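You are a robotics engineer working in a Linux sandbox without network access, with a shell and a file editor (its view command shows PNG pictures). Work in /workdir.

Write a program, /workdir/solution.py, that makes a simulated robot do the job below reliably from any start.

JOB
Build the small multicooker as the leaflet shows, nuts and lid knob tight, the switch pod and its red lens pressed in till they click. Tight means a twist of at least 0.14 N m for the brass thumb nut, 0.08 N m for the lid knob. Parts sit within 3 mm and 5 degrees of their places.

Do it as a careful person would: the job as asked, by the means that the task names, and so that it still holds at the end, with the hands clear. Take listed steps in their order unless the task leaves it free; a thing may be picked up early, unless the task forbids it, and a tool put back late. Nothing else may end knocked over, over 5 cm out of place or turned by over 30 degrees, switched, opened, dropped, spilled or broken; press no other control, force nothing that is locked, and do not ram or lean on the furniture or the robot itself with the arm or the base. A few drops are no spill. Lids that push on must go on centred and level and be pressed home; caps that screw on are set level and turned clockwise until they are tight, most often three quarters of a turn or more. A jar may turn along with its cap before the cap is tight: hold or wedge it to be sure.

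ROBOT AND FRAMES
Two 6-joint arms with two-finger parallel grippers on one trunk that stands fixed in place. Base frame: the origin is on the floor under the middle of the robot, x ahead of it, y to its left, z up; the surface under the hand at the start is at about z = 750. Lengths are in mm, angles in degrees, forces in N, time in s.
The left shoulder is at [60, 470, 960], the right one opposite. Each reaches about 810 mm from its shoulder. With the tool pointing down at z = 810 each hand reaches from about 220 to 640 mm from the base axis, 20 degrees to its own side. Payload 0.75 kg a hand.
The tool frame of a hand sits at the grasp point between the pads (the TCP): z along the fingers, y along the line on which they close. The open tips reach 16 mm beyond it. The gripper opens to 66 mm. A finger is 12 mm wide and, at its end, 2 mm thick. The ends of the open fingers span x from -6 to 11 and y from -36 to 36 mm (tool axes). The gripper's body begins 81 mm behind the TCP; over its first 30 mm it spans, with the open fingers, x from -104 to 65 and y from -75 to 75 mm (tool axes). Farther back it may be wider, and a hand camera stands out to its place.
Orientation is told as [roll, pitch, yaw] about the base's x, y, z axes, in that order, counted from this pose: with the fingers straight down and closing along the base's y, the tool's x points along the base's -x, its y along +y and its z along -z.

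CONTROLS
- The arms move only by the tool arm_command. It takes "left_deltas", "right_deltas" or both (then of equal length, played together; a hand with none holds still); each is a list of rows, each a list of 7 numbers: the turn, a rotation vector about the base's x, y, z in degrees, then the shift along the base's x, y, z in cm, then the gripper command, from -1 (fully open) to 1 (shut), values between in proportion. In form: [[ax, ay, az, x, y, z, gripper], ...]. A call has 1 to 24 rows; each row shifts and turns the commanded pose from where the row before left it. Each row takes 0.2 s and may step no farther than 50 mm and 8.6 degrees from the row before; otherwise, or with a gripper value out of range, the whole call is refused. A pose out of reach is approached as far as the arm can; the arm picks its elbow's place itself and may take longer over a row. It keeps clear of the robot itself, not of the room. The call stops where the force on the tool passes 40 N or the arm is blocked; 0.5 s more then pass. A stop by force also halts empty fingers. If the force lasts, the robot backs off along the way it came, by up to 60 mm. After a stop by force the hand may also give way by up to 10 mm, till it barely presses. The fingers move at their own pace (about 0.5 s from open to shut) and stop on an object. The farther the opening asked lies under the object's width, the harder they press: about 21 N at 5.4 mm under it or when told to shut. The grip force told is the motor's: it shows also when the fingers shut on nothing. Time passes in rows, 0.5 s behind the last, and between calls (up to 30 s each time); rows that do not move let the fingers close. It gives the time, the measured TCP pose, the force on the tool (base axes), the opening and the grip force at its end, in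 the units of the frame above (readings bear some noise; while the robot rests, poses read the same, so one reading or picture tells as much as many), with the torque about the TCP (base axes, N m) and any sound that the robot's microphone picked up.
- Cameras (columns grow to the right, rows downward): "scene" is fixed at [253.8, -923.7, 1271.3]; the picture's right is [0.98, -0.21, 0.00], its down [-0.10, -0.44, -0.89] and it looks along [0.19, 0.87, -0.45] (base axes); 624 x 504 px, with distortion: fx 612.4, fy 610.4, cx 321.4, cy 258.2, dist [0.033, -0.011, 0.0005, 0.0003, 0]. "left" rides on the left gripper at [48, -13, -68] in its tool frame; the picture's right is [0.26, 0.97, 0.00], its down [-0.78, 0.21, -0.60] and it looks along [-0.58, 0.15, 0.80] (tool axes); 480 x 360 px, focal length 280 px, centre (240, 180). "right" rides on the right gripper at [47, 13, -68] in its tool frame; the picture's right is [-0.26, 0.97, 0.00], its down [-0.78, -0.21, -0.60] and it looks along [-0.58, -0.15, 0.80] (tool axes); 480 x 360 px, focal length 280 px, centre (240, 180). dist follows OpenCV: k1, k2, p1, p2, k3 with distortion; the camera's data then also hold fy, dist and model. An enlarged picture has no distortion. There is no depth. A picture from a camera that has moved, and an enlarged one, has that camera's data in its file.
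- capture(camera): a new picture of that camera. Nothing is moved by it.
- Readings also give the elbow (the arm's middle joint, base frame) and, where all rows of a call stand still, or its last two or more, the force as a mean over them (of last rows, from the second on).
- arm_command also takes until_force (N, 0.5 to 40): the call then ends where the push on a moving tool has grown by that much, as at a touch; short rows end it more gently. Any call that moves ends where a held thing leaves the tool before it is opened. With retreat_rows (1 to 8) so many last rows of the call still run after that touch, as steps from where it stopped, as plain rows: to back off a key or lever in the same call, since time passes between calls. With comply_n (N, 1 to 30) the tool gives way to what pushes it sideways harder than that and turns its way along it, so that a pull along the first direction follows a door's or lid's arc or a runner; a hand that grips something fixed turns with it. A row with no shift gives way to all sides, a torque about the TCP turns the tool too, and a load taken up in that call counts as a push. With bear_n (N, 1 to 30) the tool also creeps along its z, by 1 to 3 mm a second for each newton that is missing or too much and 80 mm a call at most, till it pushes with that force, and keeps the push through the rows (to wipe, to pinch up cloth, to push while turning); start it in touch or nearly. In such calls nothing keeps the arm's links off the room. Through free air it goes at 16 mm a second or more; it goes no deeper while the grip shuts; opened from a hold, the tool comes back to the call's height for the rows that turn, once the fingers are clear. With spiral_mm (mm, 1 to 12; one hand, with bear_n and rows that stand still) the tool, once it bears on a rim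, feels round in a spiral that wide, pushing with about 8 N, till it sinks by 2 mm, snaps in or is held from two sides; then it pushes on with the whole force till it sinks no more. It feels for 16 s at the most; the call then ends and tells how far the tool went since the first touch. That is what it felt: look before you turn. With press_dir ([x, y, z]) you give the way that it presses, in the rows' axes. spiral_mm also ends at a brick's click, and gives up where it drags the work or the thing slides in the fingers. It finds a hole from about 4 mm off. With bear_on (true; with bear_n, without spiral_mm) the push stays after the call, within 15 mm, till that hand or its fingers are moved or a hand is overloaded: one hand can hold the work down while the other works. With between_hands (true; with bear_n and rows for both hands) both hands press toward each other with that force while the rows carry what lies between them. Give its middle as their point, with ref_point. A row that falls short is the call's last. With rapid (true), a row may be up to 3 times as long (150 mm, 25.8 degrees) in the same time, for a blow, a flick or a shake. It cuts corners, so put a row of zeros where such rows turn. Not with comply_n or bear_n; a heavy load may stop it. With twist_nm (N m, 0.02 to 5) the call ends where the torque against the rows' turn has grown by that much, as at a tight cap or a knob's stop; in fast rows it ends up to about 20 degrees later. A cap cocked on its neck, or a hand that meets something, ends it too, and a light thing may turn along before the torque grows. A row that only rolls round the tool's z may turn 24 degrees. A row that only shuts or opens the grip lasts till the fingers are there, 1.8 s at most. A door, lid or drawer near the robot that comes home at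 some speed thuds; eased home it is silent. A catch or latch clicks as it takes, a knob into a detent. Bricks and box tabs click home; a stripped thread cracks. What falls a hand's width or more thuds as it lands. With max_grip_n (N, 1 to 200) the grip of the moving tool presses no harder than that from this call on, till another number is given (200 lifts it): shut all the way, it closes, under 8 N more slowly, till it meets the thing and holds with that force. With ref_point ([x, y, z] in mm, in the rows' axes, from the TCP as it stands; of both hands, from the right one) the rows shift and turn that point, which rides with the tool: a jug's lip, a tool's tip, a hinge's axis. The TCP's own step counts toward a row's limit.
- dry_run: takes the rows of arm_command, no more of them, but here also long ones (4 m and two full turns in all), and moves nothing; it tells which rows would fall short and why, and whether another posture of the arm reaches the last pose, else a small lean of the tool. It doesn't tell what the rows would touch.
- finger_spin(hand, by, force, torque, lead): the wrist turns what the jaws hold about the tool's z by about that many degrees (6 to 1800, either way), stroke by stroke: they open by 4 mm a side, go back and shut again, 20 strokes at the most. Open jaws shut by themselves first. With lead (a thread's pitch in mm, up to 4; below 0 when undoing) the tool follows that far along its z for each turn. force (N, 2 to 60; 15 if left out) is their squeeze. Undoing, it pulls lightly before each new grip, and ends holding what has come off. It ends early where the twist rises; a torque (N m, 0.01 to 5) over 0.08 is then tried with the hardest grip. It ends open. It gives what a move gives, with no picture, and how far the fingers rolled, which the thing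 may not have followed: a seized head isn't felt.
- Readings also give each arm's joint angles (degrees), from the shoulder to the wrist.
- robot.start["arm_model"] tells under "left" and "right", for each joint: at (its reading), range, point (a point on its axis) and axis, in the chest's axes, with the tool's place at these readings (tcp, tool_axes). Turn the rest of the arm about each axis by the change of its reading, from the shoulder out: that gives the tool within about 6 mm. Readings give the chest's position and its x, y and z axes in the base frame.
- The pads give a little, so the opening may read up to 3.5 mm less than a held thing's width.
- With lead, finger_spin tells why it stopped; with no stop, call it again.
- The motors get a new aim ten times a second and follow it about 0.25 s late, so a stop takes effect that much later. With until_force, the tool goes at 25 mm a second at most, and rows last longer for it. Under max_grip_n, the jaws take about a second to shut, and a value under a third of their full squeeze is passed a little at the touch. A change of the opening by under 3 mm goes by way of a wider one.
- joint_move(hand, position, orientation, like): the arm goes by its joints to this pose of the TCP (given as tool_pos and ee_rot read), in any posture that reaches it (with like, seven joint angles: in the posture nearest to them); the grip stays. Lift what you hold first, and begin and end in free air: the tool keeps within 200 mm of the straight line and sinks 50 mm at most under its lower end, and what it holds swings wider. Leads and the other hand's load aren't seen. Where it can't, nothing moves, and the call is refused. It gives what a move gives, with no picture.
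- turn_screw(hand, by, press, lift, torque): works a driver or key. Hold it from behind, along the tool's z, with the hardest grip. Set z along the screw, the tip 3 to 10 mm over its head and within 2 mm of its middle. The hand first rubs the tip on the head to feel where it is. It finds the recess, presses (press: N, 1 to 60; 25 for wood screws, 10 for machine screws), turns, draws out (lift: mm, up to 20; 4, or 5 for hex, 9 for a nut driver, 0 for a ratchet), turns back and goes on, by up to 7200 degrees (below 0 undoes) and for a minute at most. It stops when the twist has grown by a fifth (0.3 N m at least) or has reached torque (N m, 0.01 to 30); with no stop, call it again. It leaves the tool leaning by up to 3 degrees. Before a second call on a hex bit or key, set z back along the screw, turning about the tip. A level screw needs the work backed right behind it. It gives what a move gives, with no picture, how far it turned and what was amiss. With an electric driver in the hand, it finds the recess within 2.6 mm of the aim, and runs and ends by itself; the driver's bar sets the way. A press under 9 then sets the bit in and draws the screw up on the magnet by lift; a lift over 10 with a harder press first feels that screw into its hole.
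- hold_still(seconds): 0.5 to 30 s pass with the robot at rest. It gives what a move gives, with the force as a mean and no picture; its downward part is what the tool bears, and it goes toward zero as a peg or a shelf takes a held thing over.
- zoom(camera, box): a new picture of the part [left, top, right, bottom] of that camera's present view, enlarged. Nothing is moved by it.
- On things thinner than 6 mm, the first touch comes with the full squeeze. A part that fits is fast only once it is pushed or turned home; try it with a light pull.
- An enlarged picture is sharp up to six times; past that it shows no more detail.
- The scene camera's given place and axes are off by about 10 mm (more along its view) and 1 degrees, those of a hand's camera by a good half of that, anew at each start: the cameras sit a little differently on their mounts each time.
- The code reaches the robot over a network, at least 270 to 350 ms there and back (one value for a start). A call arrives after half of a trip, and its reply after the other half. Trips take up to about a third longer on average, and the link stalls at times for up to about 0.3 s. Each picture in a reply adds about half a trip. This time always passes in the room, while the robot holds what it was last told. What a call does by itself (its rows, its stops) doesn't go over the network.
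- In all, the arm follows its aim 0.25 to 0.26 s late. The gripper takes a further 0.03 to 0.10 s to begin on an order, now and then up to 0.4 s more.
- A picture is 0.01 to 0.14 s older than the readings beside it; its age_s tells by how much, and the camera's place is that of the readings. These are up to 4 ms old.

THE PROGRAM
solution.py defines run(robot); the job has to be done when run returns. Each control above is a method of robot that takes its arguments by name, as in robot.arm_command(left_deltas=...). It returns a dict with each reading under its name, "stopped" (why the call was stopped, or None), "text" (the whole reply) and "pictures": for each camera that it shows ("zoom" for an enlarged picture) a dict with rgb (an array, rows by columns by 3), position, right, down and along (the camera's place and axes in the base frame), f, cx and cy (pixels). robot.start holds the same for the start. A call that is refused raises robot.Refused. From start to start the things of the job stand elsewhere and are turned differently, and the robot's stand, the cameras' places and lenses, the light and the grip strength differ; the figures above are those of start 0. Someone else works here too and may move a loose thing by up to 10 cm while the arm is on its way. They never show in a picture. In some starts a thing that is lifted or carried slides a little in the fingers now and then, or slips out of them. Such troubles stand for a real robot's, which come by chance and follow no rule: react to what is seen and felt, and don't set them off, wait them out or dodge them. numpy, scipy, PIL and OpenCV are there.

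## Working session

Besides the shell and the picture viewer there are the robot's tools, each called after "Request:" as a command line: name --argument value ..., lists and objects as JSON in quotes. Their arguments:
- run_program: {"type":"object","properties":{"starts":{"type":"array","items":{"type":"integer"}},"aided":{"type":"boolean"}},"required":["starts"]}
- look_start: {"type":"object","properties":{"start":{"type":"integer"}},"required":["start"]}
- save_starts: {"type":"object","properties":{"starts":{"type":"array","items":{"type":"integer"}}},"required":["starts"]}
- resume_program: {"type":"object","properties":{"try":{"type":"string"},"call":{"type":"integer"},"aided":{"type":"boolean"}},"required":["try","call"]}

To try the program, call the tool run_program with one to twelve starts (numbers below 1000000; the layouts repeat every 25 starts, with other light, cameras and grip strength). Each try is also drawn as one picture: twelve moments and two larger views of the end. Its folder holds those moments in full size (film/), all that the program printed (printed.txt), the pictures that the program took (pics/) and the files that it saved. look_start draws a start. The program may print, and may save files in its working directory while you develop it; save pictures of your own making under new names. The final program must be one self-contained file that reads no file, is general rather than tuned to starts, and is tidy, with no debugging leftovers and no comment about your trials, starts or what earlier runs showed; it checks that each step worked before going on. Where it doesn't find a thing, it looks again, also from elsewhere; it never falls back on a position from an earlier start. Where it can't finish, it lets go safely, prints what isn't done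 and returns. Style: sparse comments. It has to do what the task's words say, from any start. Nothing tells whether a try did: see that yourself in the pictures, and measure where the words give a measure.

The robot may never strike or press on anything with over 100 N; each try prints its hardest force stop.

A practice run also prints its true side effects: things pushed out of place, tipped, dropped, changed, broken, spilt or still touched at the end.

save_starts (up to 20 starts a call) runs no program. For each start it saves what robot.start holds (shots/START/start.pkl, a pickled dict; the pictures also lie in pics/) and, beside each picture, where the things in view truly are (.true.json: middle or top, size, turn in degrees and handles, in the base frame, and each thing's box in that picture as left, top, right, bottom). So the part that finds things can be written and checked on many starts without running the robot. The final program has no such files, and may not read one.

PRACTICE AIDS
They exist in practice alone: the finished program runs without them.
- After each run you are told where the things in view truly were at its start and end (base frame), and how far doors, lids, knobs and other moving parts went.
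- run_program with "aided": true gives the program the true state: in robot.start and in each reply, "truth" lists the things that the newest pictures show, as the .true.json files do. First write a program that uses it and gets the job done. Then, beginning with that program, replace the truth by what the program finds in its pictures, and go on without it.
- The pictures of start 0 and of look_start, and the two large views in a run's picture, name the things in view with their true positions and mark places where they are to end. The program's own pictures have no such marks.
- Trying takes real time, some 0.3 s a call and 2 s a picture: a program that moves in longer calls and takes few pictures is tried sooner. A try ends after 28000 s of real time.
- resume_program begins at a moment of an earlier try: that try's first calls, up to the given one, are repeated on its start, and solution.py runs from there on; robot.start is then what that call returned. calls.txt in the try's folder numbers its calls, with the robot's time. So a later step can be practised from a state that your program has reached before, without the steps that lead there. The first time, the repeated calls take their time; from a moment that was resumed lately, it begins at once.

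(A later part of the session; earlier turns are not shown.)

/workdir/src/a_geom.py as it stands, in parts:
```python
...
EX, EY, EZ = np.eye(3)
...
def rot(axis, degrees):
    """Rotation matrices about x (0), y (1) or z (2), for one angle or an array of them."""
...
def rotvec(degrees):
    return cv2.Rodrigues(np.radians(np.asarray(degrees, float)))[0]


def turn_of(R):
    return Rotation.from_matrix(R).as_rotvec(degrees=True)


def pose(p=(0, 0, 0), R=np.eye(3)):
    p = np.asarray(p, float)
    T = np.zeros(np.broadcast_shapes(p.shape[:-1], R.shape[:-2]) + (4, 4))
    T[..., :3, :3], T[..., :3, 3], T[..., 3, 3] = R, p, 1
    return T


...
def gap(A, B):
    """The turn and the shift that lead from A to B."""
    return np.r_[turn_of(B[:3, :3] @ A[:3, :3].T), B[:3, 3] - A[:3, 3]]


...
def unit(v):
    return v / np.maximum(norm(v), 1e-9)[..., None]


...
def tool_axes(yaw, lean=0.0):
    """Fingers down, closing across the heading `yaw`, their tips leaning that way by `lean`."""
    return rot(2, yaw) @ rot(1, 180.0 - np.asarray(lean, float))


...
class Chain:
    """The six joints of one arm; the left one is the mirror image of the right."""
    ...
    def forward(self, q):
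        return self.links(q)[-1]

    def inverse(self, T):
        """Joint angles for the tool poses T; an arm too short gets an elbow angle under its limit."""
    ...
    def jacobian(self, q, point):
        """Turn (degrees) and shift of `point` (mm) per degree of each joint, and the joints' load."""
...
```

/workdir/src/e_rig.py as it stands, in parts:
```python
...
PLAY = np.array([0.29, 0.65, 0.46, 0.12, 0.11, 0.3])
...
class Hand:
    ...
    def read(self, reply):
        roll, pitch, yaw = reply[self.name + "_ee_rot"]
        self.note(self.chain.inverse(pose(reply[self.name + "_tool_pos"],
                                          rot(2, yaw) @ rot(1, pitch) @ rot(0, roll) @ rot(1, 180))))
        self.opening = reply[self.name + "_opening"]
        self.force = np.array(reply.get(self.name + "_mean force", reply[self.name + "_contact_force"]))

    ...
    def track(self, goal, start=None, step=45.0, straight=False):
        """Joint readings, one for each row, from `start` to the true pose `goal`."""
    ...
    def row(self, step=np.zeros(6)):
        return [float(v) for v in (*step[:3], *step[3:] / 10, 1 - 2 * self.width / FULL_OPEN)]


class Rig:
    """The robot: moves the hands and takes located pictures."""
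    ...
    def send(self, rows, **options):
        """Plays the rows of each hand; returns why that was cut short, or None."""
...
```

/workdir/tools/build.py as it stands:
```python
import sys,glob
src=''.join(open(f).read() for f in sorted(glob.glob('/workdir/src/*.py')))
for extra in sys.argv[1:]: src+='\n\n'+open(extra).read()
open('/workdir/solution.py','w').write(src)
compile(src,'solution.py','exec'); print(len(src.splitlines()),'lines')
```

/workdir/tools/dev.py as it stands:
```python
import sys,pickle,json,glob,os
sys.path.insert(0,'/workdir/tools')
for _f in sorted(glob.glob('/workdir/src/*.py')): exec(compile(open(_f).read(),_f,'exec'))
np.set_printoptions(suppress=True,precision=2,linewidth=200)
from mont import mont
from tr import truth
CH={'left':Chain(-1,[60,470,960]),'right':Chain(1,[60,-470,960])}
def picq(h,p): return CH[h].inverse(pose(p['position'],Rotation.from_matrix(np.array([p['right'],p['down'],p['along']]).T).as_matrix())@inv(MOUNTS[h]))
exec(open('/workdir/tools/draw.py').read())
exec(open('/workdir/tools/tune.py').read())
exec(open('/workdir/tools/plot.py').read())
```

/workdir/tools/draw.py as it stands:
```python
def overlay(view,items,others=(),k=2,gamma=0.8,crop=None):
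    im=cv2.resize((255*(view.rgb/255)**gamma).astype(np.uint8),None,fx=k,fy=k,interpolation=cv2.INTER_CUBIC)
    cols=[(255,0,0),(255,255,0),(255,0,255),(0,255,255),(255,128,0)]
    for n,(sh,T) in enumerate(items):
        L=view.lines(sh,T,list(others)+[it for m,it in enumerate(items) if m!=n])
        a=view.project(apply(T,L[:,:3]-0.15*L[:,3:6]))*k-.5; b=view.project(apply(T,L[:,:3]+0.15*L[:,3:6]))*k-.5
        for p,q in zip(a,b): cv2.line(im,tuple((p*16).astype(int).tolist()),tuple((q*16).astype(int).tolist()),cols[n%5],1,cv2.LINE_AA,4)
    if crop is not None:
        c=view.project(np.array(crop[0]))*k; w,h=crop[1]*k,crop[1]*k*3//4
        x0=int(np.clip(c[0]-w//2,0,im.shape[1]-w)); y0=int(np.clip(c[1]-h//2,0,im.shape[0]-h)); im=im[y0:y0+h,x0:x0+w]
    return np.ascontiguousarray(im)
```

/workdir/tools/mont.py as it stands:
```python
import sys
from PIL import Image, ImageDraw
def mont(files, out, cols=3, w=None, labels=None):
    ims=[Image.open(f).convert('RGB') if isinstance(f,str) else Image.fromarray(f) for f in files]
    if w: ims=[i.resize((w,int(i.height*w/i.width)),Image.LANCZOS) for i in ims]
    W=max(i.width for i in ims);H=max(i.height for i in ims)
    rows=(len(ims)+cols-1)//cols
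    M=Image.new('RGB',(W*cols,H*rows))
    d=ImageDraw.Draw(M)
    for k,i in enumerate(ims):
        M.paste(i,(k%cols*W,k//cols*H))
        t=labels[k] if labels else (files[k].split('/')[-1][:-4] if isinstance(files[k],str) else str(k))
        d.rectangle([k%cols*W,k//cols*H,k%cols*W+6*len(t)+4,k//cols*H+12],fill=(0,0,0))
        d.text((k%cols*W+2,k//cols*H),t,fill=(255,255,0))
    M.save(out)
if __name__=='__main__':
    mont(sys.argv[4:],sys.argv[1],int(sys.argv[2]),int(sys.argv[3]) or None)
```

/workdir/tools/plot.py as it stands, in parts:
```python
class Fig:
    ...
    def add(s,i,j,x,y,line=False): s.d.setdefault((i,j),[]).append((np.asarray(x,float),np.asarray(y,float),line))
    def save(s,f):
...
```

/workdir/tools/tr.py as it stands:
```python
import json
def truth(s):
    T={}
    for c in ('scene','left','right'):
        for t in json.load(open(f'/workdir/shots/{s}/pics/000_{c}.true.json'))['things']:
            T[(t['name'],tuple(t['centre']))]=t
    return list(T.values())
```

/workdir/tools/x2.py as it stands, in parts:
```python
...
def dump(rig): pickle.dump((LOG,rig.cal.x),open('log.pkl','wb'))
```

View /workdir/tmp/m.png

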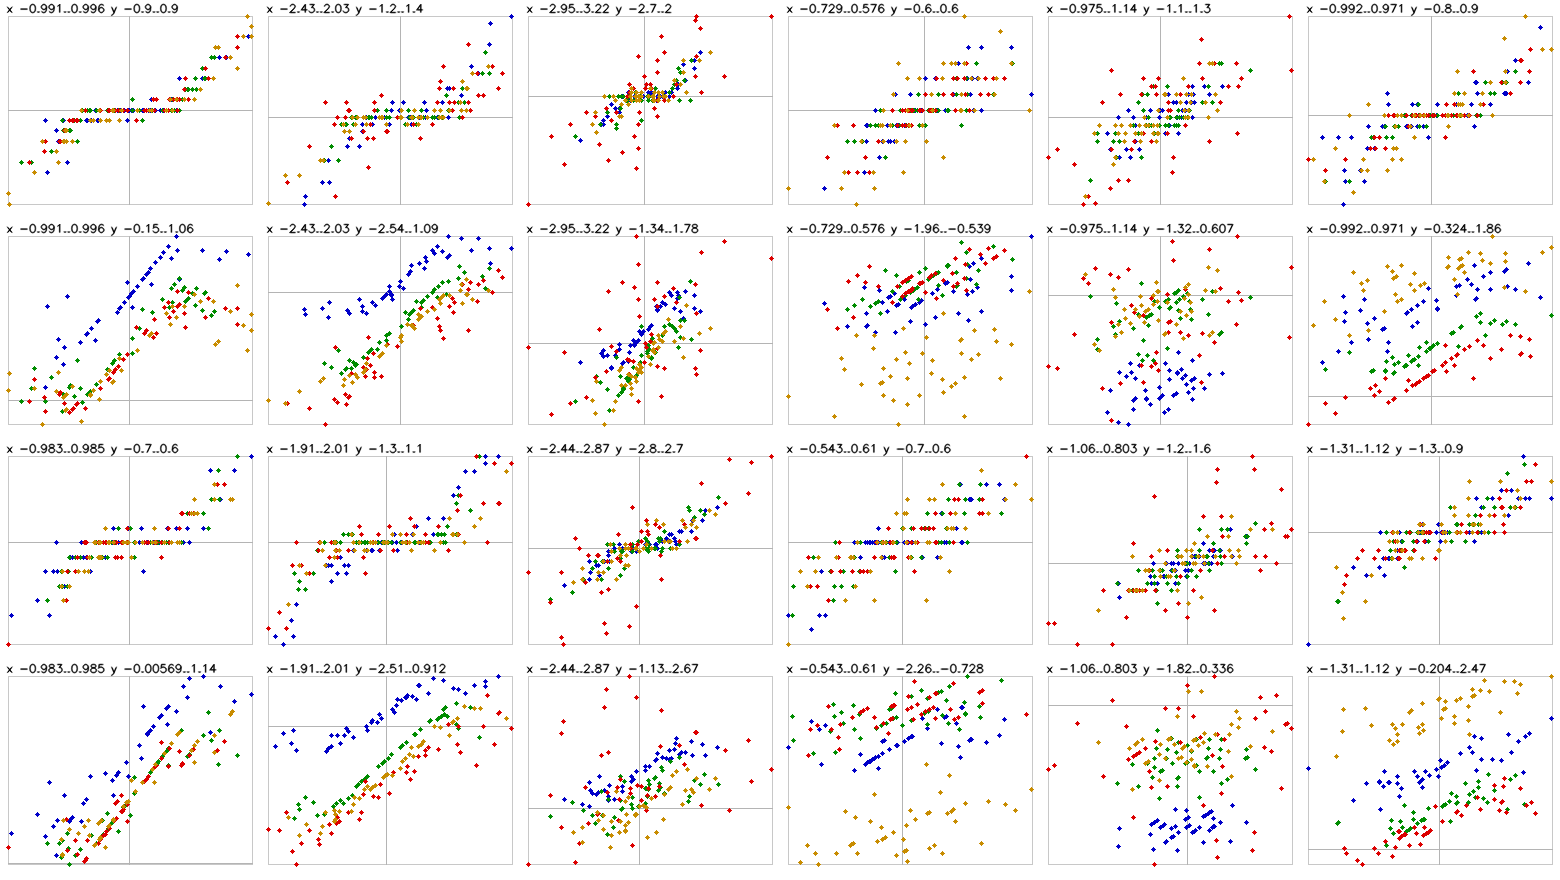

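```bash
cd /workdir && cat > tmp/fr.py <<'E'
exec(open('/workdir/tools/dev.py').read())
from scipy.optimize import least_squares
D=pickle.load(open('runs/011_start2/log.pkl','rb')); st=pickle.load(open('shots/2/start.pkl','rb'))
def tp(e,pre=''):
    r,p,y=e[pre+'ee_rot']; return pose(e[pre+'tool_pos'],rot(2,y)@rot(1,p)@rot(0,r)@rot(1,180))
for h in CH:
    E=[e for e in D if e['h']==h and e['tag'][0]!='pic']
    q=np.array([np.delete(e['joint angles'],2) for e in E]); T=np.array([tp(e) for e in E])
    def res(x):
        global UPPER,UPPER_BEND,FORE,HAND
        UPPER,UPPER_BEND,FORE,HAND=305.94+x[0],11.31+x[1],300+x[2],199.7+x[3]
        ch=Chain(CH[h].side,CH[h].shoulder+x[4:7]); F=ch.forward(q)
        return np.r_[(F[:,:3,3]-T[:,:3,3]).ravel(),x*np.array([.3,10,.3,.3,.3,.3,.3])]
    r=least_squares(res,np.zeros(7)); print(h,r.x,r.fun[:-7].std(),res(0*r.x)[:-7].reshape(-1,3).mean(0),res(0*r.x)[:-7].reshape(-1,3).std(0))
    F=CH[h].forward(q); print(np.array([gap(a,b) for a,b in zip(F,T)]).mean(0),np.array([gap(a,b) for a,b in zip(F,T)]).std(0))
    # rest noise
    for i,e in enumerate(E):
        if e['tag'][0]=='rest' and e['tag'][1]==2: print(np.array(e['tool_pos'])-E[i-1]['tool_pos'],np.array(e['ee_rot'])-E[i-1]['ee_rot'],q[i]-q[i-1],e['contact_force'],e['wrist_torque'])
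    A=[e for e in D if e['h']==h]
    print('pic',np.array([e['q']-np.delete(A[i-1]['joint angles'],2) for i,e in enumerate(A) if e['tag'][0]=='pic']))
E
python tmp/fr.py
```

```text
left [-0.04 -0.07  0.12 -0.09 -0.13  0.03 -0.1 ] 0.29384940751140204 [ 0.28 -0.12 -0.17] [0.25 0.28 0.38]
[-0.03 -0.03  0.04 -0.28  0.12  0.17] [0.05 0.05 0.06 0.25 0.28 0.38]
[ 0.3 -0.3  0.8] [ 0.  -0.1  0. ] [ 0.   0.1 -0.2  0.   0.1  0. ] [-8.3, 6.4, -1.4] [0.01, -0.05, -0.03]
[ 0.1 -0.1  0.1] [-0.1 -0.1  0. ] [0. 0. 0. 0. 0. 0.] [-8.1, 6.6, -1.2] [0.0, -0.08, -0.04]
[0.5 0.9 0. ] [0. 0. 0.] [-0.1 -0.1  0.   0.   0.   0. ] [5.0, -4.7, -0.2] [0.0, -0.06, 0.05]
[-0.3  0.2  0.2] [0.  0.1 0. ] [0. 0. 0. 0. 0. 0.] [3.6, -2.9, -1.0] [-0.01, -0.09, 0.03]
[ 0.1 -0.1  0. ] [ 0.  -0.1  0. ] [ 0.   0.1 -0.1  0.   0.   0. ] [-9.0, 7.1, -0.8] [-0.08, -0.03, 0.03]
[ 0.  -0.1  0.1] [0. 0. 0.] [0. 0. 0. 0. 0. 0.] [-6.5, 5.5, -2.1] [-0.05, -0.05, 0.05]
pic [[ 0.04 -0.05  0.11  0.05 -0.09  0.04]
 [ 0.02 -0.07  0.03 -0.02 -0.06  0.06]
 [-0.02 -0.08  0.09  0.03 -0.1   0.09]
 [ 0.07 -0.11  0.06 -0.06 -0.07  0.01]
 [ 0.   -0.09  0.08  0.04 -0.15  0.07]
 [ 0.06 -0.15  0.16  0.01 -0.1   0.09]
 [ 0.06 -0.1  -0.    0.01 -0.02  0.08]
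 [ 0.06 -0.04 -0.03  0.05  0.03  0.09]
 [ 0.06 -0.07  0.02  0.01 -0.02  0.05]
 [-0.03 -0.02 -0.1  -0.02  0.04  0.08]
 [-0.02  0.01 -0.07 -0.04  0.02  0.1 ]
 [-0.01  0.02 -0.13  0.05 -0.03  0.08]]
right [-0.12 -0.08  0.2   0.11 -0.1  -0.06  0.17] 0.2727565856655365 [ 0.23  0.14 -0.2 ] [0.24 0.28 0.36]
[ 0.04 -0.04 -0.04 -0.23 -0.14  0.2 ] [0.04 0.05 0.05 0.24 0.28 0.36]
[ 0.1 -0.3 -0.2] [0. 0. 0.] [-0.1  0.   0.1  0.  -0.1  0. ] [-2.4, -1.8, -0.5] [0.01, 0.01, -0.07]
[ 0.  -0.1 -0.2] [0.  0.1 0. ] [0. 0. 0. 0. 0. 0.] [-2.1, -2.0, 0.8] [0.0, -0.03, -0.07]
[-0.1  0.   0.7] [ 0.  -0.1  0. ] [0.1 0.  0.  0.  0.1 0. ] [0.4, -0.7, -2.3] [0.03, -0.05, -0.03]
[0.1 0.1 0.4] [0. 0. 0.] [ 0.   0.  -0.1  0.   0.   0. ] [0.3, -0.8, -1.8] [0.05, -0.06, -0.09]
[0.8 0.9 0.1] [ 0.  -0.4 -0.1] [ 0.1  0.1 -0.2  0.  -0.2  0. ] [6.7, 4.4, 0.7] [-0.01, 0.08, 0.04]
[0.  0.  0.1] [0.  0.1 0. ] [ 0.  -0.1  0.   0.   0.   0. ] [7.6, 5.4, 0.4] [-0.05, 0.1, 0.05]
pic [[-0.06 -0.25  0.25 -0.03 -0.07 -0.02]
 [-0.07 -0.25  0.29 -0.04 -0.11 -0.01]
 [-0.13 -0.25  0.31 -0.05 -0.06 -0.03]
 [-0.01 -0.31  0.48  0.01 -0.2   0.04]
 [-0.04 -0.32  0.54  0.   -0.25 -0.03]
 [-0.01 -0.37  0.5  -0.03 -0.25  0.07]
 [-0.01 -0.65  1.15 -0.   -0.52 -0.04]
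 [-0.06 -0.64  1.11 -0.01 -0.53 -0.01]
 [-0.06 -0.61  1.19 -0.08 -0.61 -0.01]
 [-0.03 -0.4   0.81 -0.04 -0.42  0.07]
 [-0.06 -0.46  0.76  0.01 -0.33 -0.02]
 [-0.01 -0.45  0.73 -0.07 -0.37  0.03]]
```

```bash
cd /workdir && cat > tmp/fr.py <<'E'
exec(open('/workdir/tools/dev.py').read())
from scipy.optimize import least_squares
D=pickle.load(open('runs/011_start2/log.pkl','rb')); st=pickle.load(open('shots/2/start.pkl','rb'))
def tp(e,pre=''):
    r,p,y=e[pre+'ee_rot']; return pose(e[pre+'tool_pos'],rot(2,y)@rot(1,p)@rot(0,r)@rot(1,180))
F=Fig(4,6)
for hi,h in enumerate(CH):
    ch=CH[h]; E=[e for e in D if e['h']==h and e['tag'][0]!='pic']
    qj=np.array([np.delete(e['joint angles'],2) for e in E]); T=np.array([tp(e) for e in E]); C=np.array([e['C'] for e in E])
    q=ch.inverse(T); q=q-(q-qj).mean(0); q=(q+qj)/2
    k=np.array([e['tag'][1] for e in E]); tag=np.array([e['tag'][0] for e in E])
    R0=tp(st,h+'_')[:3,:3]; print('R0 turn to down',turn_of(R0.T@rot(1,180)))
    load=np.array([ch.jacobian(a,np.zeros(3))[1] for a in q])
    def model(x):
        c=ch.inverse(pose(C[:,:3,3]+x[:3],C[:,:3,:3]@rotvec(x[3:6])))-load*np.r_[0,x[12:16],0]
        play=x[6:12]+np.abs(load)*np.r_[0,x[16:18],0,0,0]
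        return c,np.clip(q[:-1],(c-play)[1:],(c+play)[1:])
    def res(x): return np.r_[((model(x)[1]-q[1:])[(tag[1:]!='hop')&(k[1:]!=2)]).ravel(),x[12:]*.05]
    r=least_squares(res,np.r_[np.zeros(3),turn_of(R0.T@rot(1,180)),PLAY,np.zeros(6)],loss='soft_l1',f_scale=.1); print(h,r.x)
    c,p=model(r.x); print((p-q[1:])[tag[1:]=='rand'].std(0)); print('load',[load[k==kk].mean(0) for kk in range(4)])
    for j in range(6):
        for kk in range(4):
            m=np.nonzero((k==kk)&(tag=='rand'))[0]
            F.add(2*hi,j,c[m,j]-q[m-1,j],(q[m,j]-q[m-1,j]))
            F.add(2*hi+1,j,c[m,j]-q[m-1,j],(c[m,j]-q[m,j]))
    for i in np.nonzero((tag=='line')|(tag=='hop'))[0]: print(tag[i],k[i],E[i]['n'],'dq',(q[i]-q[i-1])[[0,1,2,4]].round(1),'lead',c[i]-q[i],E[i]['contact_force']) if hi==0 else 0
F.save('tmp/m.png')
E
python tmp/fr.py
```

```text
R0 turn to down [ 0.9  -0.8  -0.21]
left [-0.5   0.48  7.67  0.89 -0.57  0.1   0.29  0.3  -0.12  0.1   0.1   0.25 -0.19 -0.05  3.09 -0.42  0.06  0.17]
[0.08 0.21 0.45 0.13 0.31 0.15]
load [array([ 0.  ,  4.06,  3.56, -0.01, -0.01, -0.  ]), array([ 0.  ,  8.19,  3.77, -0.01, -0.01,  0.  ]), array([ 0.  ,  9.48,  3.8 , -0.01, -0.01, -0.  ]), array([ 0.  ,  8.92,  4.15,  0.01,  0.39, -0.  ])]
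hop 0 5 dq [ -5.4 -45.6  51.3  29.3] lead [-0.06 -0.25  0.    0.09  0.4  -0.25] [3.0, -2.7, 0.8]
line 0 2 dq [ 0.   0.9  2.1 -4.8] lead [ 0.07  0.54  0.3  -0.16 -0.2   0.17] [0.7, 1.1, 2.0]
line 0 3 dq [ 0.   0.7  0.5 -1.3] lead [ 0.05  0.37  0.47 -0.1  -0.09  0.12] [0.7, 0.5, 1.9]
line 0 2 dq [ 0.   0.2  0.2 -0.4] lead [ 0.03  0.4   0.64 -0.1  -0.29  0.09] [0.7, -1.1, 1.8]
line 0 1 dq [-0.  -1.7 -3.2  6.6] lead [ 0.06 -0.48 -0.42 -0.12 -0.08  0.25] [0.7, 0.3, -2.6]
line 0 1 dq [ 0.   1.   1.9 -4.5] lead [ 0.06  0.34  0.86 -0.05 -0.51  0.14] [0.7, -0.2, 1.8]
line 0 2 dq [-0.   0.5  0.9 -1.3] lead [ 0.06  0.37  0.72 -0.05 -0.39  0.13] [1.7, 0.4, 1.7]
line 0 2 dq [-0.   0.4  0.5 -0.8] lead [ 0.07  0.28  0.6  -0.05 -0.22  0.14] [0.0, -0.6, 2.8]
hop 1 6 dq [  7.4  37.  -54.   18. ] lead [ 0.14  1.28 -1.72 -0.09  0.69  0.38] [-5.3, 4.3, -0.9]
line 1 3 dq [ 0.   0.1  3.1 -4.4] lead [-0.1   0.49  0.67 -0.06 -0.09  0.19] [1.9, -2.3, 1.9]
line 1 3 dq [-0.   0.   1.2 -1.2] lead [-0.09  0.73  0.23 -0.1   0.11  0.2 ] [1.9, -1.8, 1.5]
line 1 2 dq [-0.1  0.   0.3 -0.4] lead [-0.04  0.85  0.25 -0.1   0.02  0.2 ] [1.5, -0.3, 1.9]
line 1 1 dq [ 0.1 -0.1 -3.4  5.1] lead [-0.09 -0.33 -0.73 -0.12  0.53  0.14] [-2.1, 1.7, -1.7]
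line 1 1 dq [-0.1  0.1  2.1 -3.6] lead [-0.04  0.49  0.47 -0.11 -0.04  0.11] [2.5, -2.3, 1.5]
line 1 2 dq [-0.   0.   0.7 -1. ] lead [-0.03  0.71  0.52 -0.1  -0.    0.06] [1.1, -0.9, 0.6]
line 1 2 dq [ 0.  -0.   0.3 -0.4] lead [-0.04  0.86  0.55 -0.1  -0.08  0.  ] [1.4, -0.9, 1.3]
hop 2 2 dq [  1.6  17.5 -35.   18.5] lead [ 0.28  1.43 -1.6  -0.12  0.66  0.24] [-8.1, 5.1, -1.5]
line 2 1 dq [-0.1 -0.5  4.5 -4.7] lead [-0.15 -1.59  2.05 -0.09 -1.02 -0.43] [10.0, -8.5, 0.8]
line 2 3 dq [-0.  -0.1  1.2 -1.2] lead [-0.14 -1.56  2.04 -0.09 -0.98 -0.33] [9.3, -7.4, -0.4]
line 2 2 dq [-0.  -0.2  0.9 -0.6] lead [-0.13 -1.38  1.66 -0.1  -0.95 -0.37] [5.7, -4.7, -1.2]
line 2 1 dq [ 0.  -0.2 -8.3  7. ] lead [-0.14 -0.29  1.81 -0.06 -0.72 -0.23] [2.5, -2.6, 0.4]
line 2 1 dq [-0.   0.7  5.3 -5. ] lead [-0.13 -1.85  2.81 -0.03 -1.26 -0.31] [9.5, -7.6, 0.4]
line 2 2 dq [ 0.  -0.4  2.2 -1.7] lead [-0.13 -1.45  1.84 -0.03 -0.75 -0.32] [9.5, -7.6, 0.1]
line 2 2 dq [-0.  -0.3  1.1 -0.9] lead [-0.13 -1.18  1.28 -0.03 -0.47 -0.36] [9.8, -7.6, -0.3]
hop 3 5 dq [ -3.8 -14.4  23.1 -43.2] lead [-0.16 -1.09  0.98 -0.08 -0.61 -0.44] [7.8, -4.8, -0.1]
line 3 4 dq [ 0.   0.6  3.1 -4.6] lead [ 0.1   0.92  0.05  0.14  0.45 -0.12] [-1.4, 1.3, 0.6]
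line 3 3 dq [-0.   0.5  0.  -0.1] lead [ 0.13  0.77  0.6  -0.06 -0.35 -0.03] [1.1, -0.8, 1.3]
line 3 2 dq [ 0.   0.2  0.  -0.4] lead [ 0.11  0.71  0.89 -0.05 -0.43 -0.04] [0.9, -1.1, 1.7]
line 3 1 dq [-0.  -0.1 -2.9  5.1] lead [ 0.11 -0.79  0.03 -0.08 -0.13 -0.02] [-2.2, 0.8, -2.4]
line 3 1 dq [ 0.   0.1  1.3 -3.2] lead [ 0.11  0.27  1.57 -0.1  -0.91 -0.  ] [2.6, -1.0, 1.9]
line 3 2 dq [-0.   0.1  0.8 -1.2] lead [ 0.12  0.51  1.33 -0.17 -0.65  0.01] [1.8, -0.4, 1.7]
line 3 2 dq [-0.   0.1  0.4 -0.5] lead [ 0.12  0.59  1.18 -0.18 -0.59  0.03] [0.4, -0.6, 1.9]
R0 turn to down [-1.   -0.8   0.21]
right [-0.91 -0.08  9.01 -1.16 -0.42 -0.14  0.35  0.14  0.48  0.15  0.1   0.31 -0.18 -0.02  0.31  0.03  0.09 -0.01]
[0.08 0.15 0.49 0.14 0.3  0.16]
load [array([ 0.  ,  4.08,  3.58, -0.01, -0.01,  0.  ]), array([ 0.  ,  8.22,  3.77, -0.01, -0.01, -0.  ]), array([ 0.  ,  9.47,  3.79, -0.01, -0.01,  0.  ]), array([0.  , 8.92, 4.15, 0.  , 0.39, 0.  ])]
```

View /workdir/tmp/m.png

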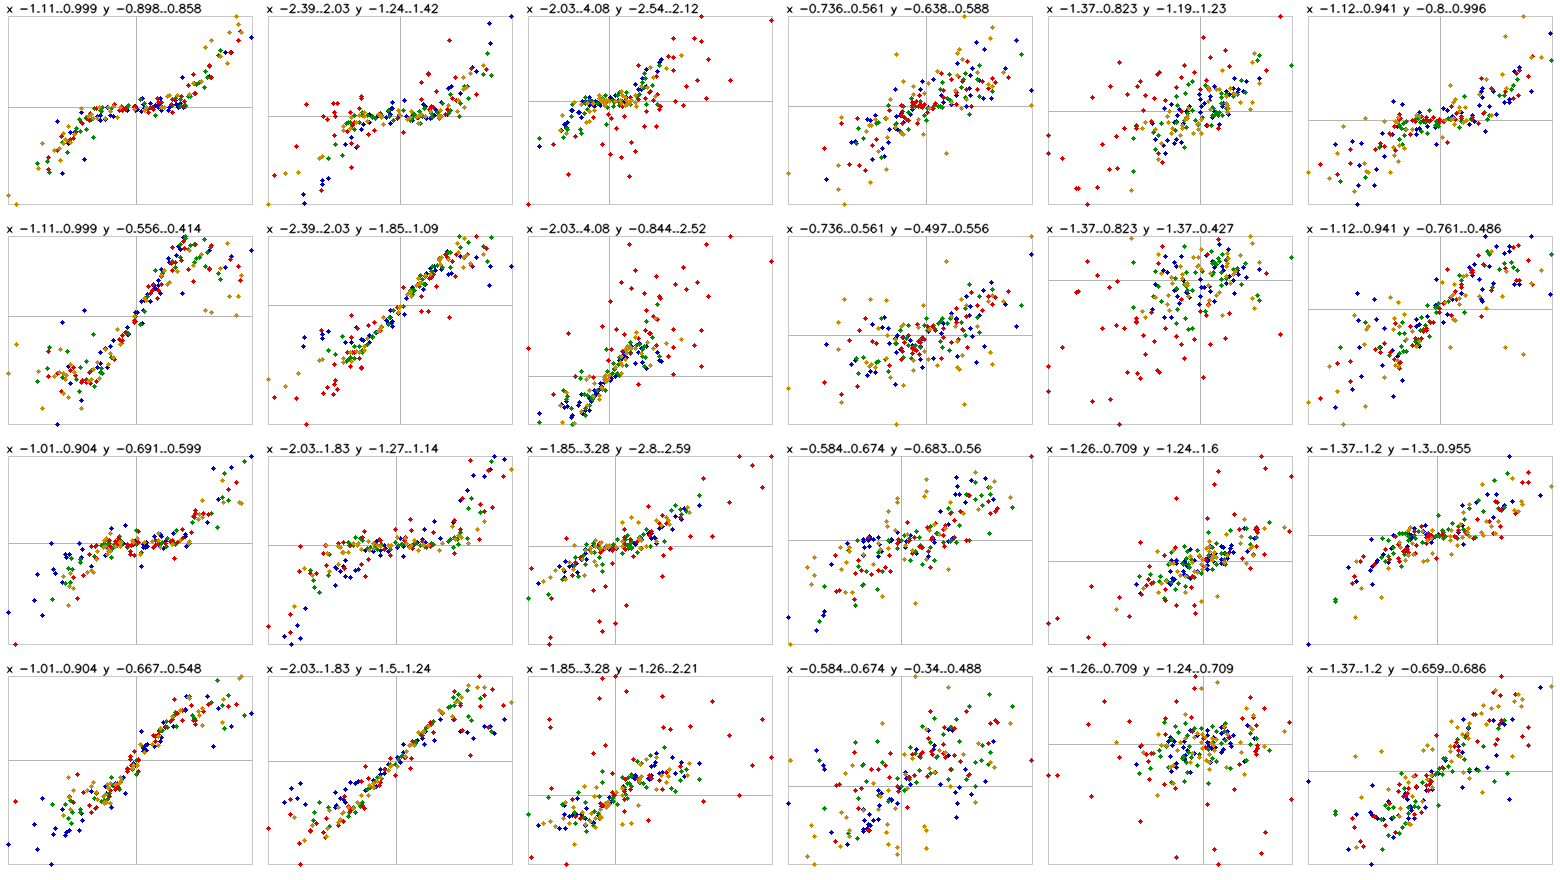

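```bash
cd /workdir && cat >> tmp/fr.py <<'E'
E
python - <<'E'
s=open('/workdir/tmp/fr.py').read()
s=s[:s.index("    for j in range(6):")]+'''
    tau=np.array([ch.jacobian(a,ch.forward(a)[:3,3])[0].T@np.r_[np.array(e['wrist_torque'])*1,np.array(e['contact_force'])*180/np.pi/1000] for a,e in zip(q,E)])
    for j in range(6):
        for kk in range(4):
            m=np.nonzero((k==kk)&(tag!='hop'))[0]
            F.add(2*hi,j,c[m,j]-q[m,j],tau[m,j])
    for kk in range(4):
        m=np.nonzero((k==kk)&(tag=='rand'))[0]; G=np.array([gap(ch.forward(a),ch.forward(b)) for a,b in zip(p[m-1],q[m])]); u=unit((T[m[0],:3,3]-ch.shoulder)*[1,1,0]); B=np.array([u,np.cross(EZ,u),EZ])
        G=np.c_[G[:,:3]@B.T,G[:,3:]@B.T]; print(kk,'resid',G.std(0))
        W=np.array([gap(ch.forward(a),ch.forward(b)) for a,b in zip(q[m-1],p[m-1])]); W=np.c_[W[:,:3]@B.T,W[:,3:]@B.T]
        for j in range(6): F.add(2*hi+1,j,W[:,j],G[:,j])
F.save('tmp/m.png')
'''
open('/workdir/tmp/fr2.py','w').write(s)
E
python tmp/fr2.py
```

```text
R0 turn to down [ 0.9  -0.8  -0.21]
left [-0.5   0.48  7.67  0.89 -0.57  0.1   0.29  0.3  -0.12  0.1   0.1   0.25 -0.19 -0.05  3.09 -0.42  0.06  0.17]
[0.08 0.21 0.45 0.13 0.31 0.15]
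load [array([ 0.  ,  4.06,  3.56, -0.01, -0.01, -0.  ]), array([ 0.  ,  8.19,  3.77, -0.01, -0.01,  0.  ]), array([ 0.  ,  9.48,  3.8 , -0.01, -0.01, -0.  ]), array([ 0.  ,  8.92,  4.15,  0.01,  0.39, -0.  ])]
0 resid [0.11 0.19 0.13 0.66 0.39 0.66]
1 resid [0.08 0.17 0.09 0.66 0.52 1.26]
2 resid [0.1  0.43 0.1  1.02 0.48 3.74]
3 resid [0.14 0.2  0.12 0.57 0.97 1.37]
R0 turn to down [-1.   -0.8   0.21]
right [-0.91 -0.08  9.01 -1.16 -0.42 -0.14  0.35  0.14  0.48  0.15  0.1   0.31 -0.18 -0.02  0.31  0.03  0.09 -0.01]
[0.08 0.15 0.49 0.14 0.3  0.16]
load [array([ 0.  ,  4.08,  3.58, -0.01, -0.01,  0.  ]), array([ 0.  ,  8.22,  3.77, -0.01, -0.01, -0.  ]), array([ 0.  ,  9.47,  3.79, -0.01, -0.01,  0.  ]), array([0.  , 8.92, 4.15, 0.  , 0.39, 0.  ])]
0 resid [0.11 0.16 0.13 0.6  0.51 0.7 ]
1 resid [0.12 0.19 0.14 0.73 0.6  1.19]
2 resid [0.1  0.38 0.13 0.99 0.61 3.94]
3 resid [0.13 0.23 0.14 0.77 0.75 1.72]
```

View /workdir/tmp/m.png

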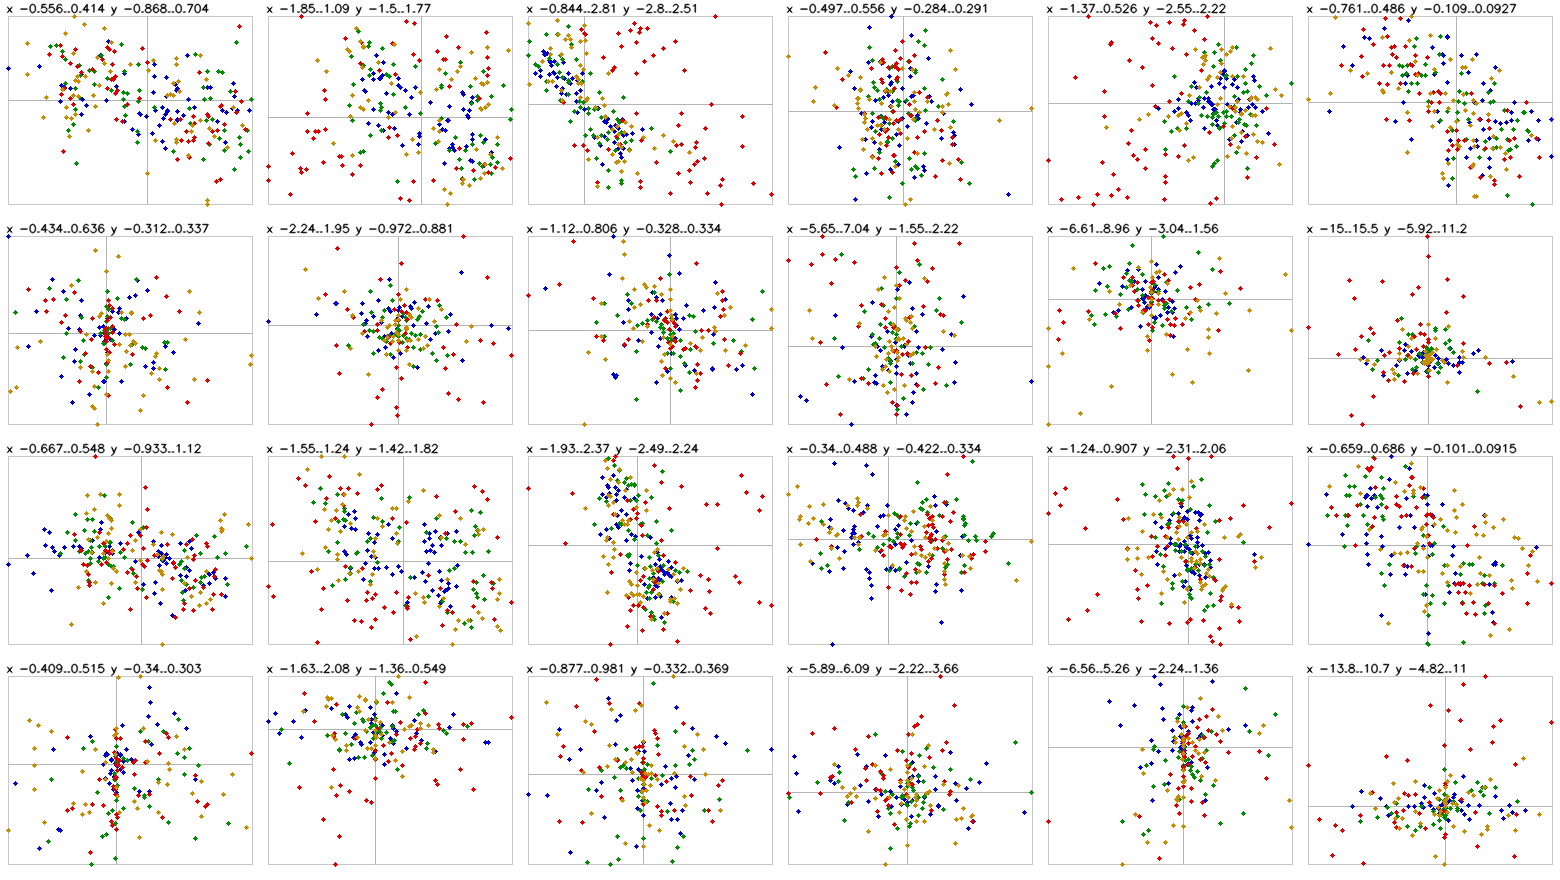

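```bash
cd /workdir && cat > tools/x5.py <<'E'
import pickle
def run(robot):
    rig=Rig(robot); L=rig.hands['left']; R=rig.hands['right']; D=[]
    CM={h:pose(h.chain.forward(h.q)[:3,3]+[0,0,8],rot(1,180)) for h in (L,R)}
    def go(ways,tag):
        rows={}
        for h,way in ways.items():
            rows[h]=[]
            for q in way:
                G=h.chain.forward(q); rows[h].append(h.row(gap(CM[h],G))); CM[h]=G
        rig.send(rows); r=rig.reply
        for h in ways: D.append(dict(h=h.name,tag=tag,C=CM[h],n=len(rows[h]),t=r['time_s'],**{k:r[h.name+'_'+k] for k in ('tool_pos','ee_rot','joint angles','contact_force','wrist_torque')}))
    Ts={h:pose(np.array((450,180,900))*[1,-h.chain.side,1],tool_axes(30*h.chain.side,0)) for h in (L,R)}
    go({h:h.track(Ts[h],h.chain.inverse(CM[h]),step=40) for h in Ts},('hop',0))
    q={h:h.chain.inverse(Ts[h]) for h in Ts}
    for jl,jr,sl,sr in ((0,4,.06,.05),(1,3,.12,.05),(2,5,.1,.07)):
        for i in range(64):
            s=1 if i<16 or i>=48 else -1
            q[L]=q[L]+s*sl*np.eye(6)[jl]; q[R]=q[R]+s*sr*np.eye(6)[jr]
            go({h:[q[h]] for h in Ts},(jl,jr))
    pickle.dump(D,open('log.pkl','wb'))
E
python tools/build.py tools/x5.py
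```

```text
911 lines
```

Request:
run_program --starts '[2]'

```text
start 2: the program ran to its end; ended at 204 s after 193 calls; force stops 0; side effects: none; picture: runs/012_start2/film.png
truly, at the start (base frame, mm): ceramic spacer middle [358.0, 261.0, 769.0], turned -90.0 degrees; ceramic spacer middle [415.0, 278.0, 769.0], turned 120.0 degrees; ceramic spacer middle [304.0, 196.0, 769.0], turned 47.0 degrees; coil spring middle [475.0, 236.0, 770.0], turned 179.0 degrees; heating plate middle [298.0, 439.0, 769.0], turned -170.0 degrees; round thermostat middle [207.0, 250.0, 762.0], turned 100.0 degrees; cooker shell middle [517.0, 446.0, 806.0], turned -113.0 degrees; small black pot middle [536.0, -100.0, 800.0], turned 6.0 degrees; steel lid middle [305.0, -342.0, 782.0], turned 114.0 degrees; drip cup middle [619.0, -265.0, 768.0], turned 25.0 degrees; paddle holder middle [607.0, -322.0, 779.0], turned -116.0 degrees; rice paddle middle [543.0, 79.0, 829.0], turned -90.0 degrees; brass thumb nut middle [369.0, -98.0, 771.0], turned -170.0 degrees; switch pod middle [452.0, -244.0, 785.0], turned -112.0 degrees; pilot lens middle [398.0, -63.0, 772.0], turned 176.0 degrees; lid knob middle [498.0, -331.0, 774.0], turned 67.0 degrees
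truly, at the end (base frame, mm): ceramic spacer middle [358.0, 261.0, 769.0], turned -90.0 degrees; ceramic spacer middle [415.0, 278.0, 769.0], turned 120.0 degrees; ceramic spacer middle [304.0, 196.0, 769.0], turned 47.0 degrees; coil spring middle [475.0, 236.0, 770.0], turned 179.0 degrees; heating plate middle [298.0, 439.0, 769.0], turned -170.0 degrees; round thermostat middle [207.0, 250.0, 762.0], turned 100.0 degrees; cooker shell middle [517.0, 446.0, 806.0], turned -113.0 degrees; small black pot middle [536.0, -100.0, 800.0], turned 6.0 degrees; steel lid middle [305.0, -342.0, 782.0], turned 114.0 degrees; drip cup middle [619.0, -265.0, 768.0], turned 25.0 degrees; paddle holder middle [607.0, -322.0, 779.0], turned -116.0 degrees; rice paddle middle [543.0, 79.0, 829.0], turned -90.0 degrees; brass thumb nut middle [369.0, -98.0, 771.0], turned -170.0 degrees; switch pod middle [452.0, -244.0, 785.0], turned -112.0 degrees; pilot lens middle [398.0, -63.0, 772.0], turned 176.0 degrees; lid knob middle [498.0, -331.0, 774.0], turned 67.0 degrees
```

```bash
cd /workdir && cat > tmp/fr3.py <<'E'
exec(open('/workdir/tools/dev.py').read())
D=pickle.load(open('runs/012_start2/log.pkl','rb'))
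def tp(e,pre=''):
    r,p,y=e[pre+'ee_rot']; return pose(e[pre+'tool_pos'],rot(2,y)@rot(1,p)@rot(0,r)@rot(1,180))
F=Fig(4,6)
for hi,h in enumerate(CH):
    ch=CH[h]; E=[e for e in D if e['h']==h and e['tag'][0]!='hop']
    qj=np.array([np.delete(e['joint angles'],2) for e in E]); T=np.array([tp(e) for e in E]); C=np.array([e['C'] for e in E]); c=ch.inverse(C); q=ch.inverse(T)
    jj=np.array([e['tag'][hi] for e in E])
    for j in set(jj):
        m=jj==j; F.add(0,j,c[m,j],qj[m,j],True); F.add(0,j,c[m,j],q[m,j],True)
    for j in range(6): F.add(1+hi,j,np.arange(len(E)),qj[:,j],True); F.add(1+hi,j,np.arange(len(E)),q[:,j],True); F.add(1+hi,j,np.arange(len(E)),c[:,j],True)
    for j in range(3): F.add(3,3*hi+j,np.arange(len(E)),T[:,j,3],True); F.add(3,3*hi+j,np.arange(len(E)),C[:,j,3],True)
F.save('tmp/m.png')
E
python tmp/fr3.py
```

```text
(no output)
```

View /workdir/tmp/m.png

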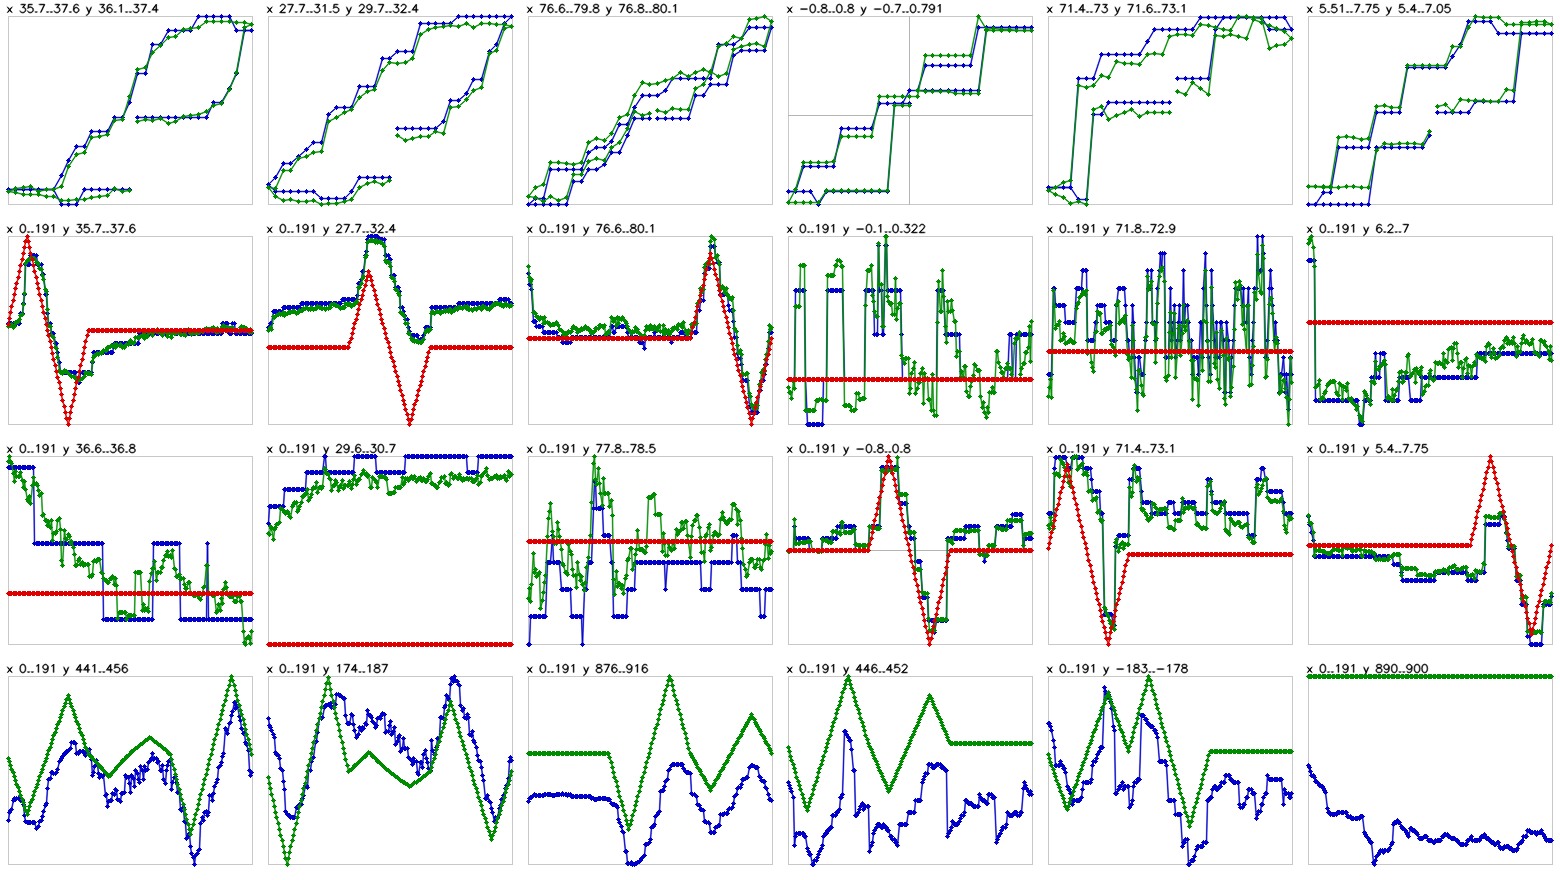

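```bash
cd /workdir && python - <<'E'
s=open('tools/x5.py').read()
s=s.replace("for jl,jr,sl,sr in ((0,4,.06,.05),(1,3,.12,.05),(2,5,.1,.07)):","for jl,jr,sl,sr in ((0,4,.09,.07),(1,3,.18,.07),(2,5,.15,.1)):").replace("range(64)","range(40)").replace("i<16 or i>=48","i<10 or i>=30")
s=s.replace("go({h:[q[h]] for h in Ts},(jl,jr))","w=np.eye(6)[5]*.7; go({h:[q[h]+w,q[h]-w,q[h]+w,q[h]-w,q[h]] for h in Ts},(jl,jr))")
open('tools/x5.py','w').write(s)
E
python tools/build.py tools/x5.py
```

```text
911 lines
```

Request:
run_program --starts '[2]'

```text
start 2: the program ran to its end; ended at 225 s after 121 calls; force stops 0; side effects: none; picture: runs/013_start2/film.png
truly, at the start (base frame, mm): ceramic spacer middle [358.0, 261.0, 769.0], turned -90.0 degrees; ceramic spacer middle [415.0, 278.0, 769.0], turned 120.0 degrees; ceramic spacer middle [304.0, 196.0, 769.0], turned 47.0 degrees; coil spring middle [475.0, 236.0, 770.0], turned 179.0 degrees; heating plate middle [298.0, 439.0, 769.0], turned -170.0 degrees; round thermostat middle [207.0, 250.0, 762.0], turned 100.0 degrees; cooker shell middle [517.0, 446.0, 806.0], turned -113.0 degrees; small black pot middle [536.0, -100.0, 800.0], turned 6.0 degrees; steel lid middle [305.0, -342.0, 782.0], turned 114.0 degrees; drip cup middle [619.0, -265.0, 768.0], turned 25.0 degrees; paddle holder middle [607.0, -322.0, 779.0], turned -116.0 degrees; rice paddle middle [543.0, 79.0, 829.0], turned -90.0 degrees; brass thumb nut middle [369.0, -98.0, 771.0], turned -170.0 degrees; switch pod middle [452.0, -244.0, 785.0], turned -112.0 degrees; pilot lens middle [398.0, -63.0, 772.0], turned 176.0 degrees; lid knob middle [498.0, -331.0, 774.0], turned 67.0 degrees
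truly, at the end (base frame, mm): ceramic spacer middle [358.0, 261.0, 769.0], turned -90.0 degrees; ceramic spacer middle [415.0, 278.0, 769.0], turned 120.0 degrees; ceramic spacer middle [304.0, 196.0, 769.0], turned 47.0 degrees; coil spring middle [475.0, 236.0, 770.0], turned 179.0 degrees; heating plate middle [298.0, 439.0, 769.0], turned -170.0 degrees; round thermostat middle [207.0, 250.0, 762.0], turned 100.0 degrees; cooker shell middle [517.0, 446.0, 806.0], turned -113.0 degrees; small black pot middle [536.0, -100.0, 800.0], turned 6.0 degrees; steel lid middle [305.0, -342.0, 782.0], turned 114.0 degrees; drip cup middle [619.0, -265.0, 768.0], turned 25.0 degrees; paddle holder middle [607.0, -322.0, 779.0], turned -116.0 degrees; rice paddle middle [543.0, 79.0, 829.0], turned -90.0 degrees; brass thumb nut middle [369.0, -98.0, 771.0], turned -170.0 degrees; switch pod middle [452.0, -244.0, 785.0], turned -112.0 degrees; pilot lens middle [398.0, -63.0, 772.0], turned 176.0 degrees; lid knob middle [498.0, -331.0, 774.0], turned 67.0 degrees
```

```bash
cd /workdir && sed -i 's/012_start2/013_start2/' tmp/fr3.py && python tmp/fr3.py
```

```text
(no output)
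```

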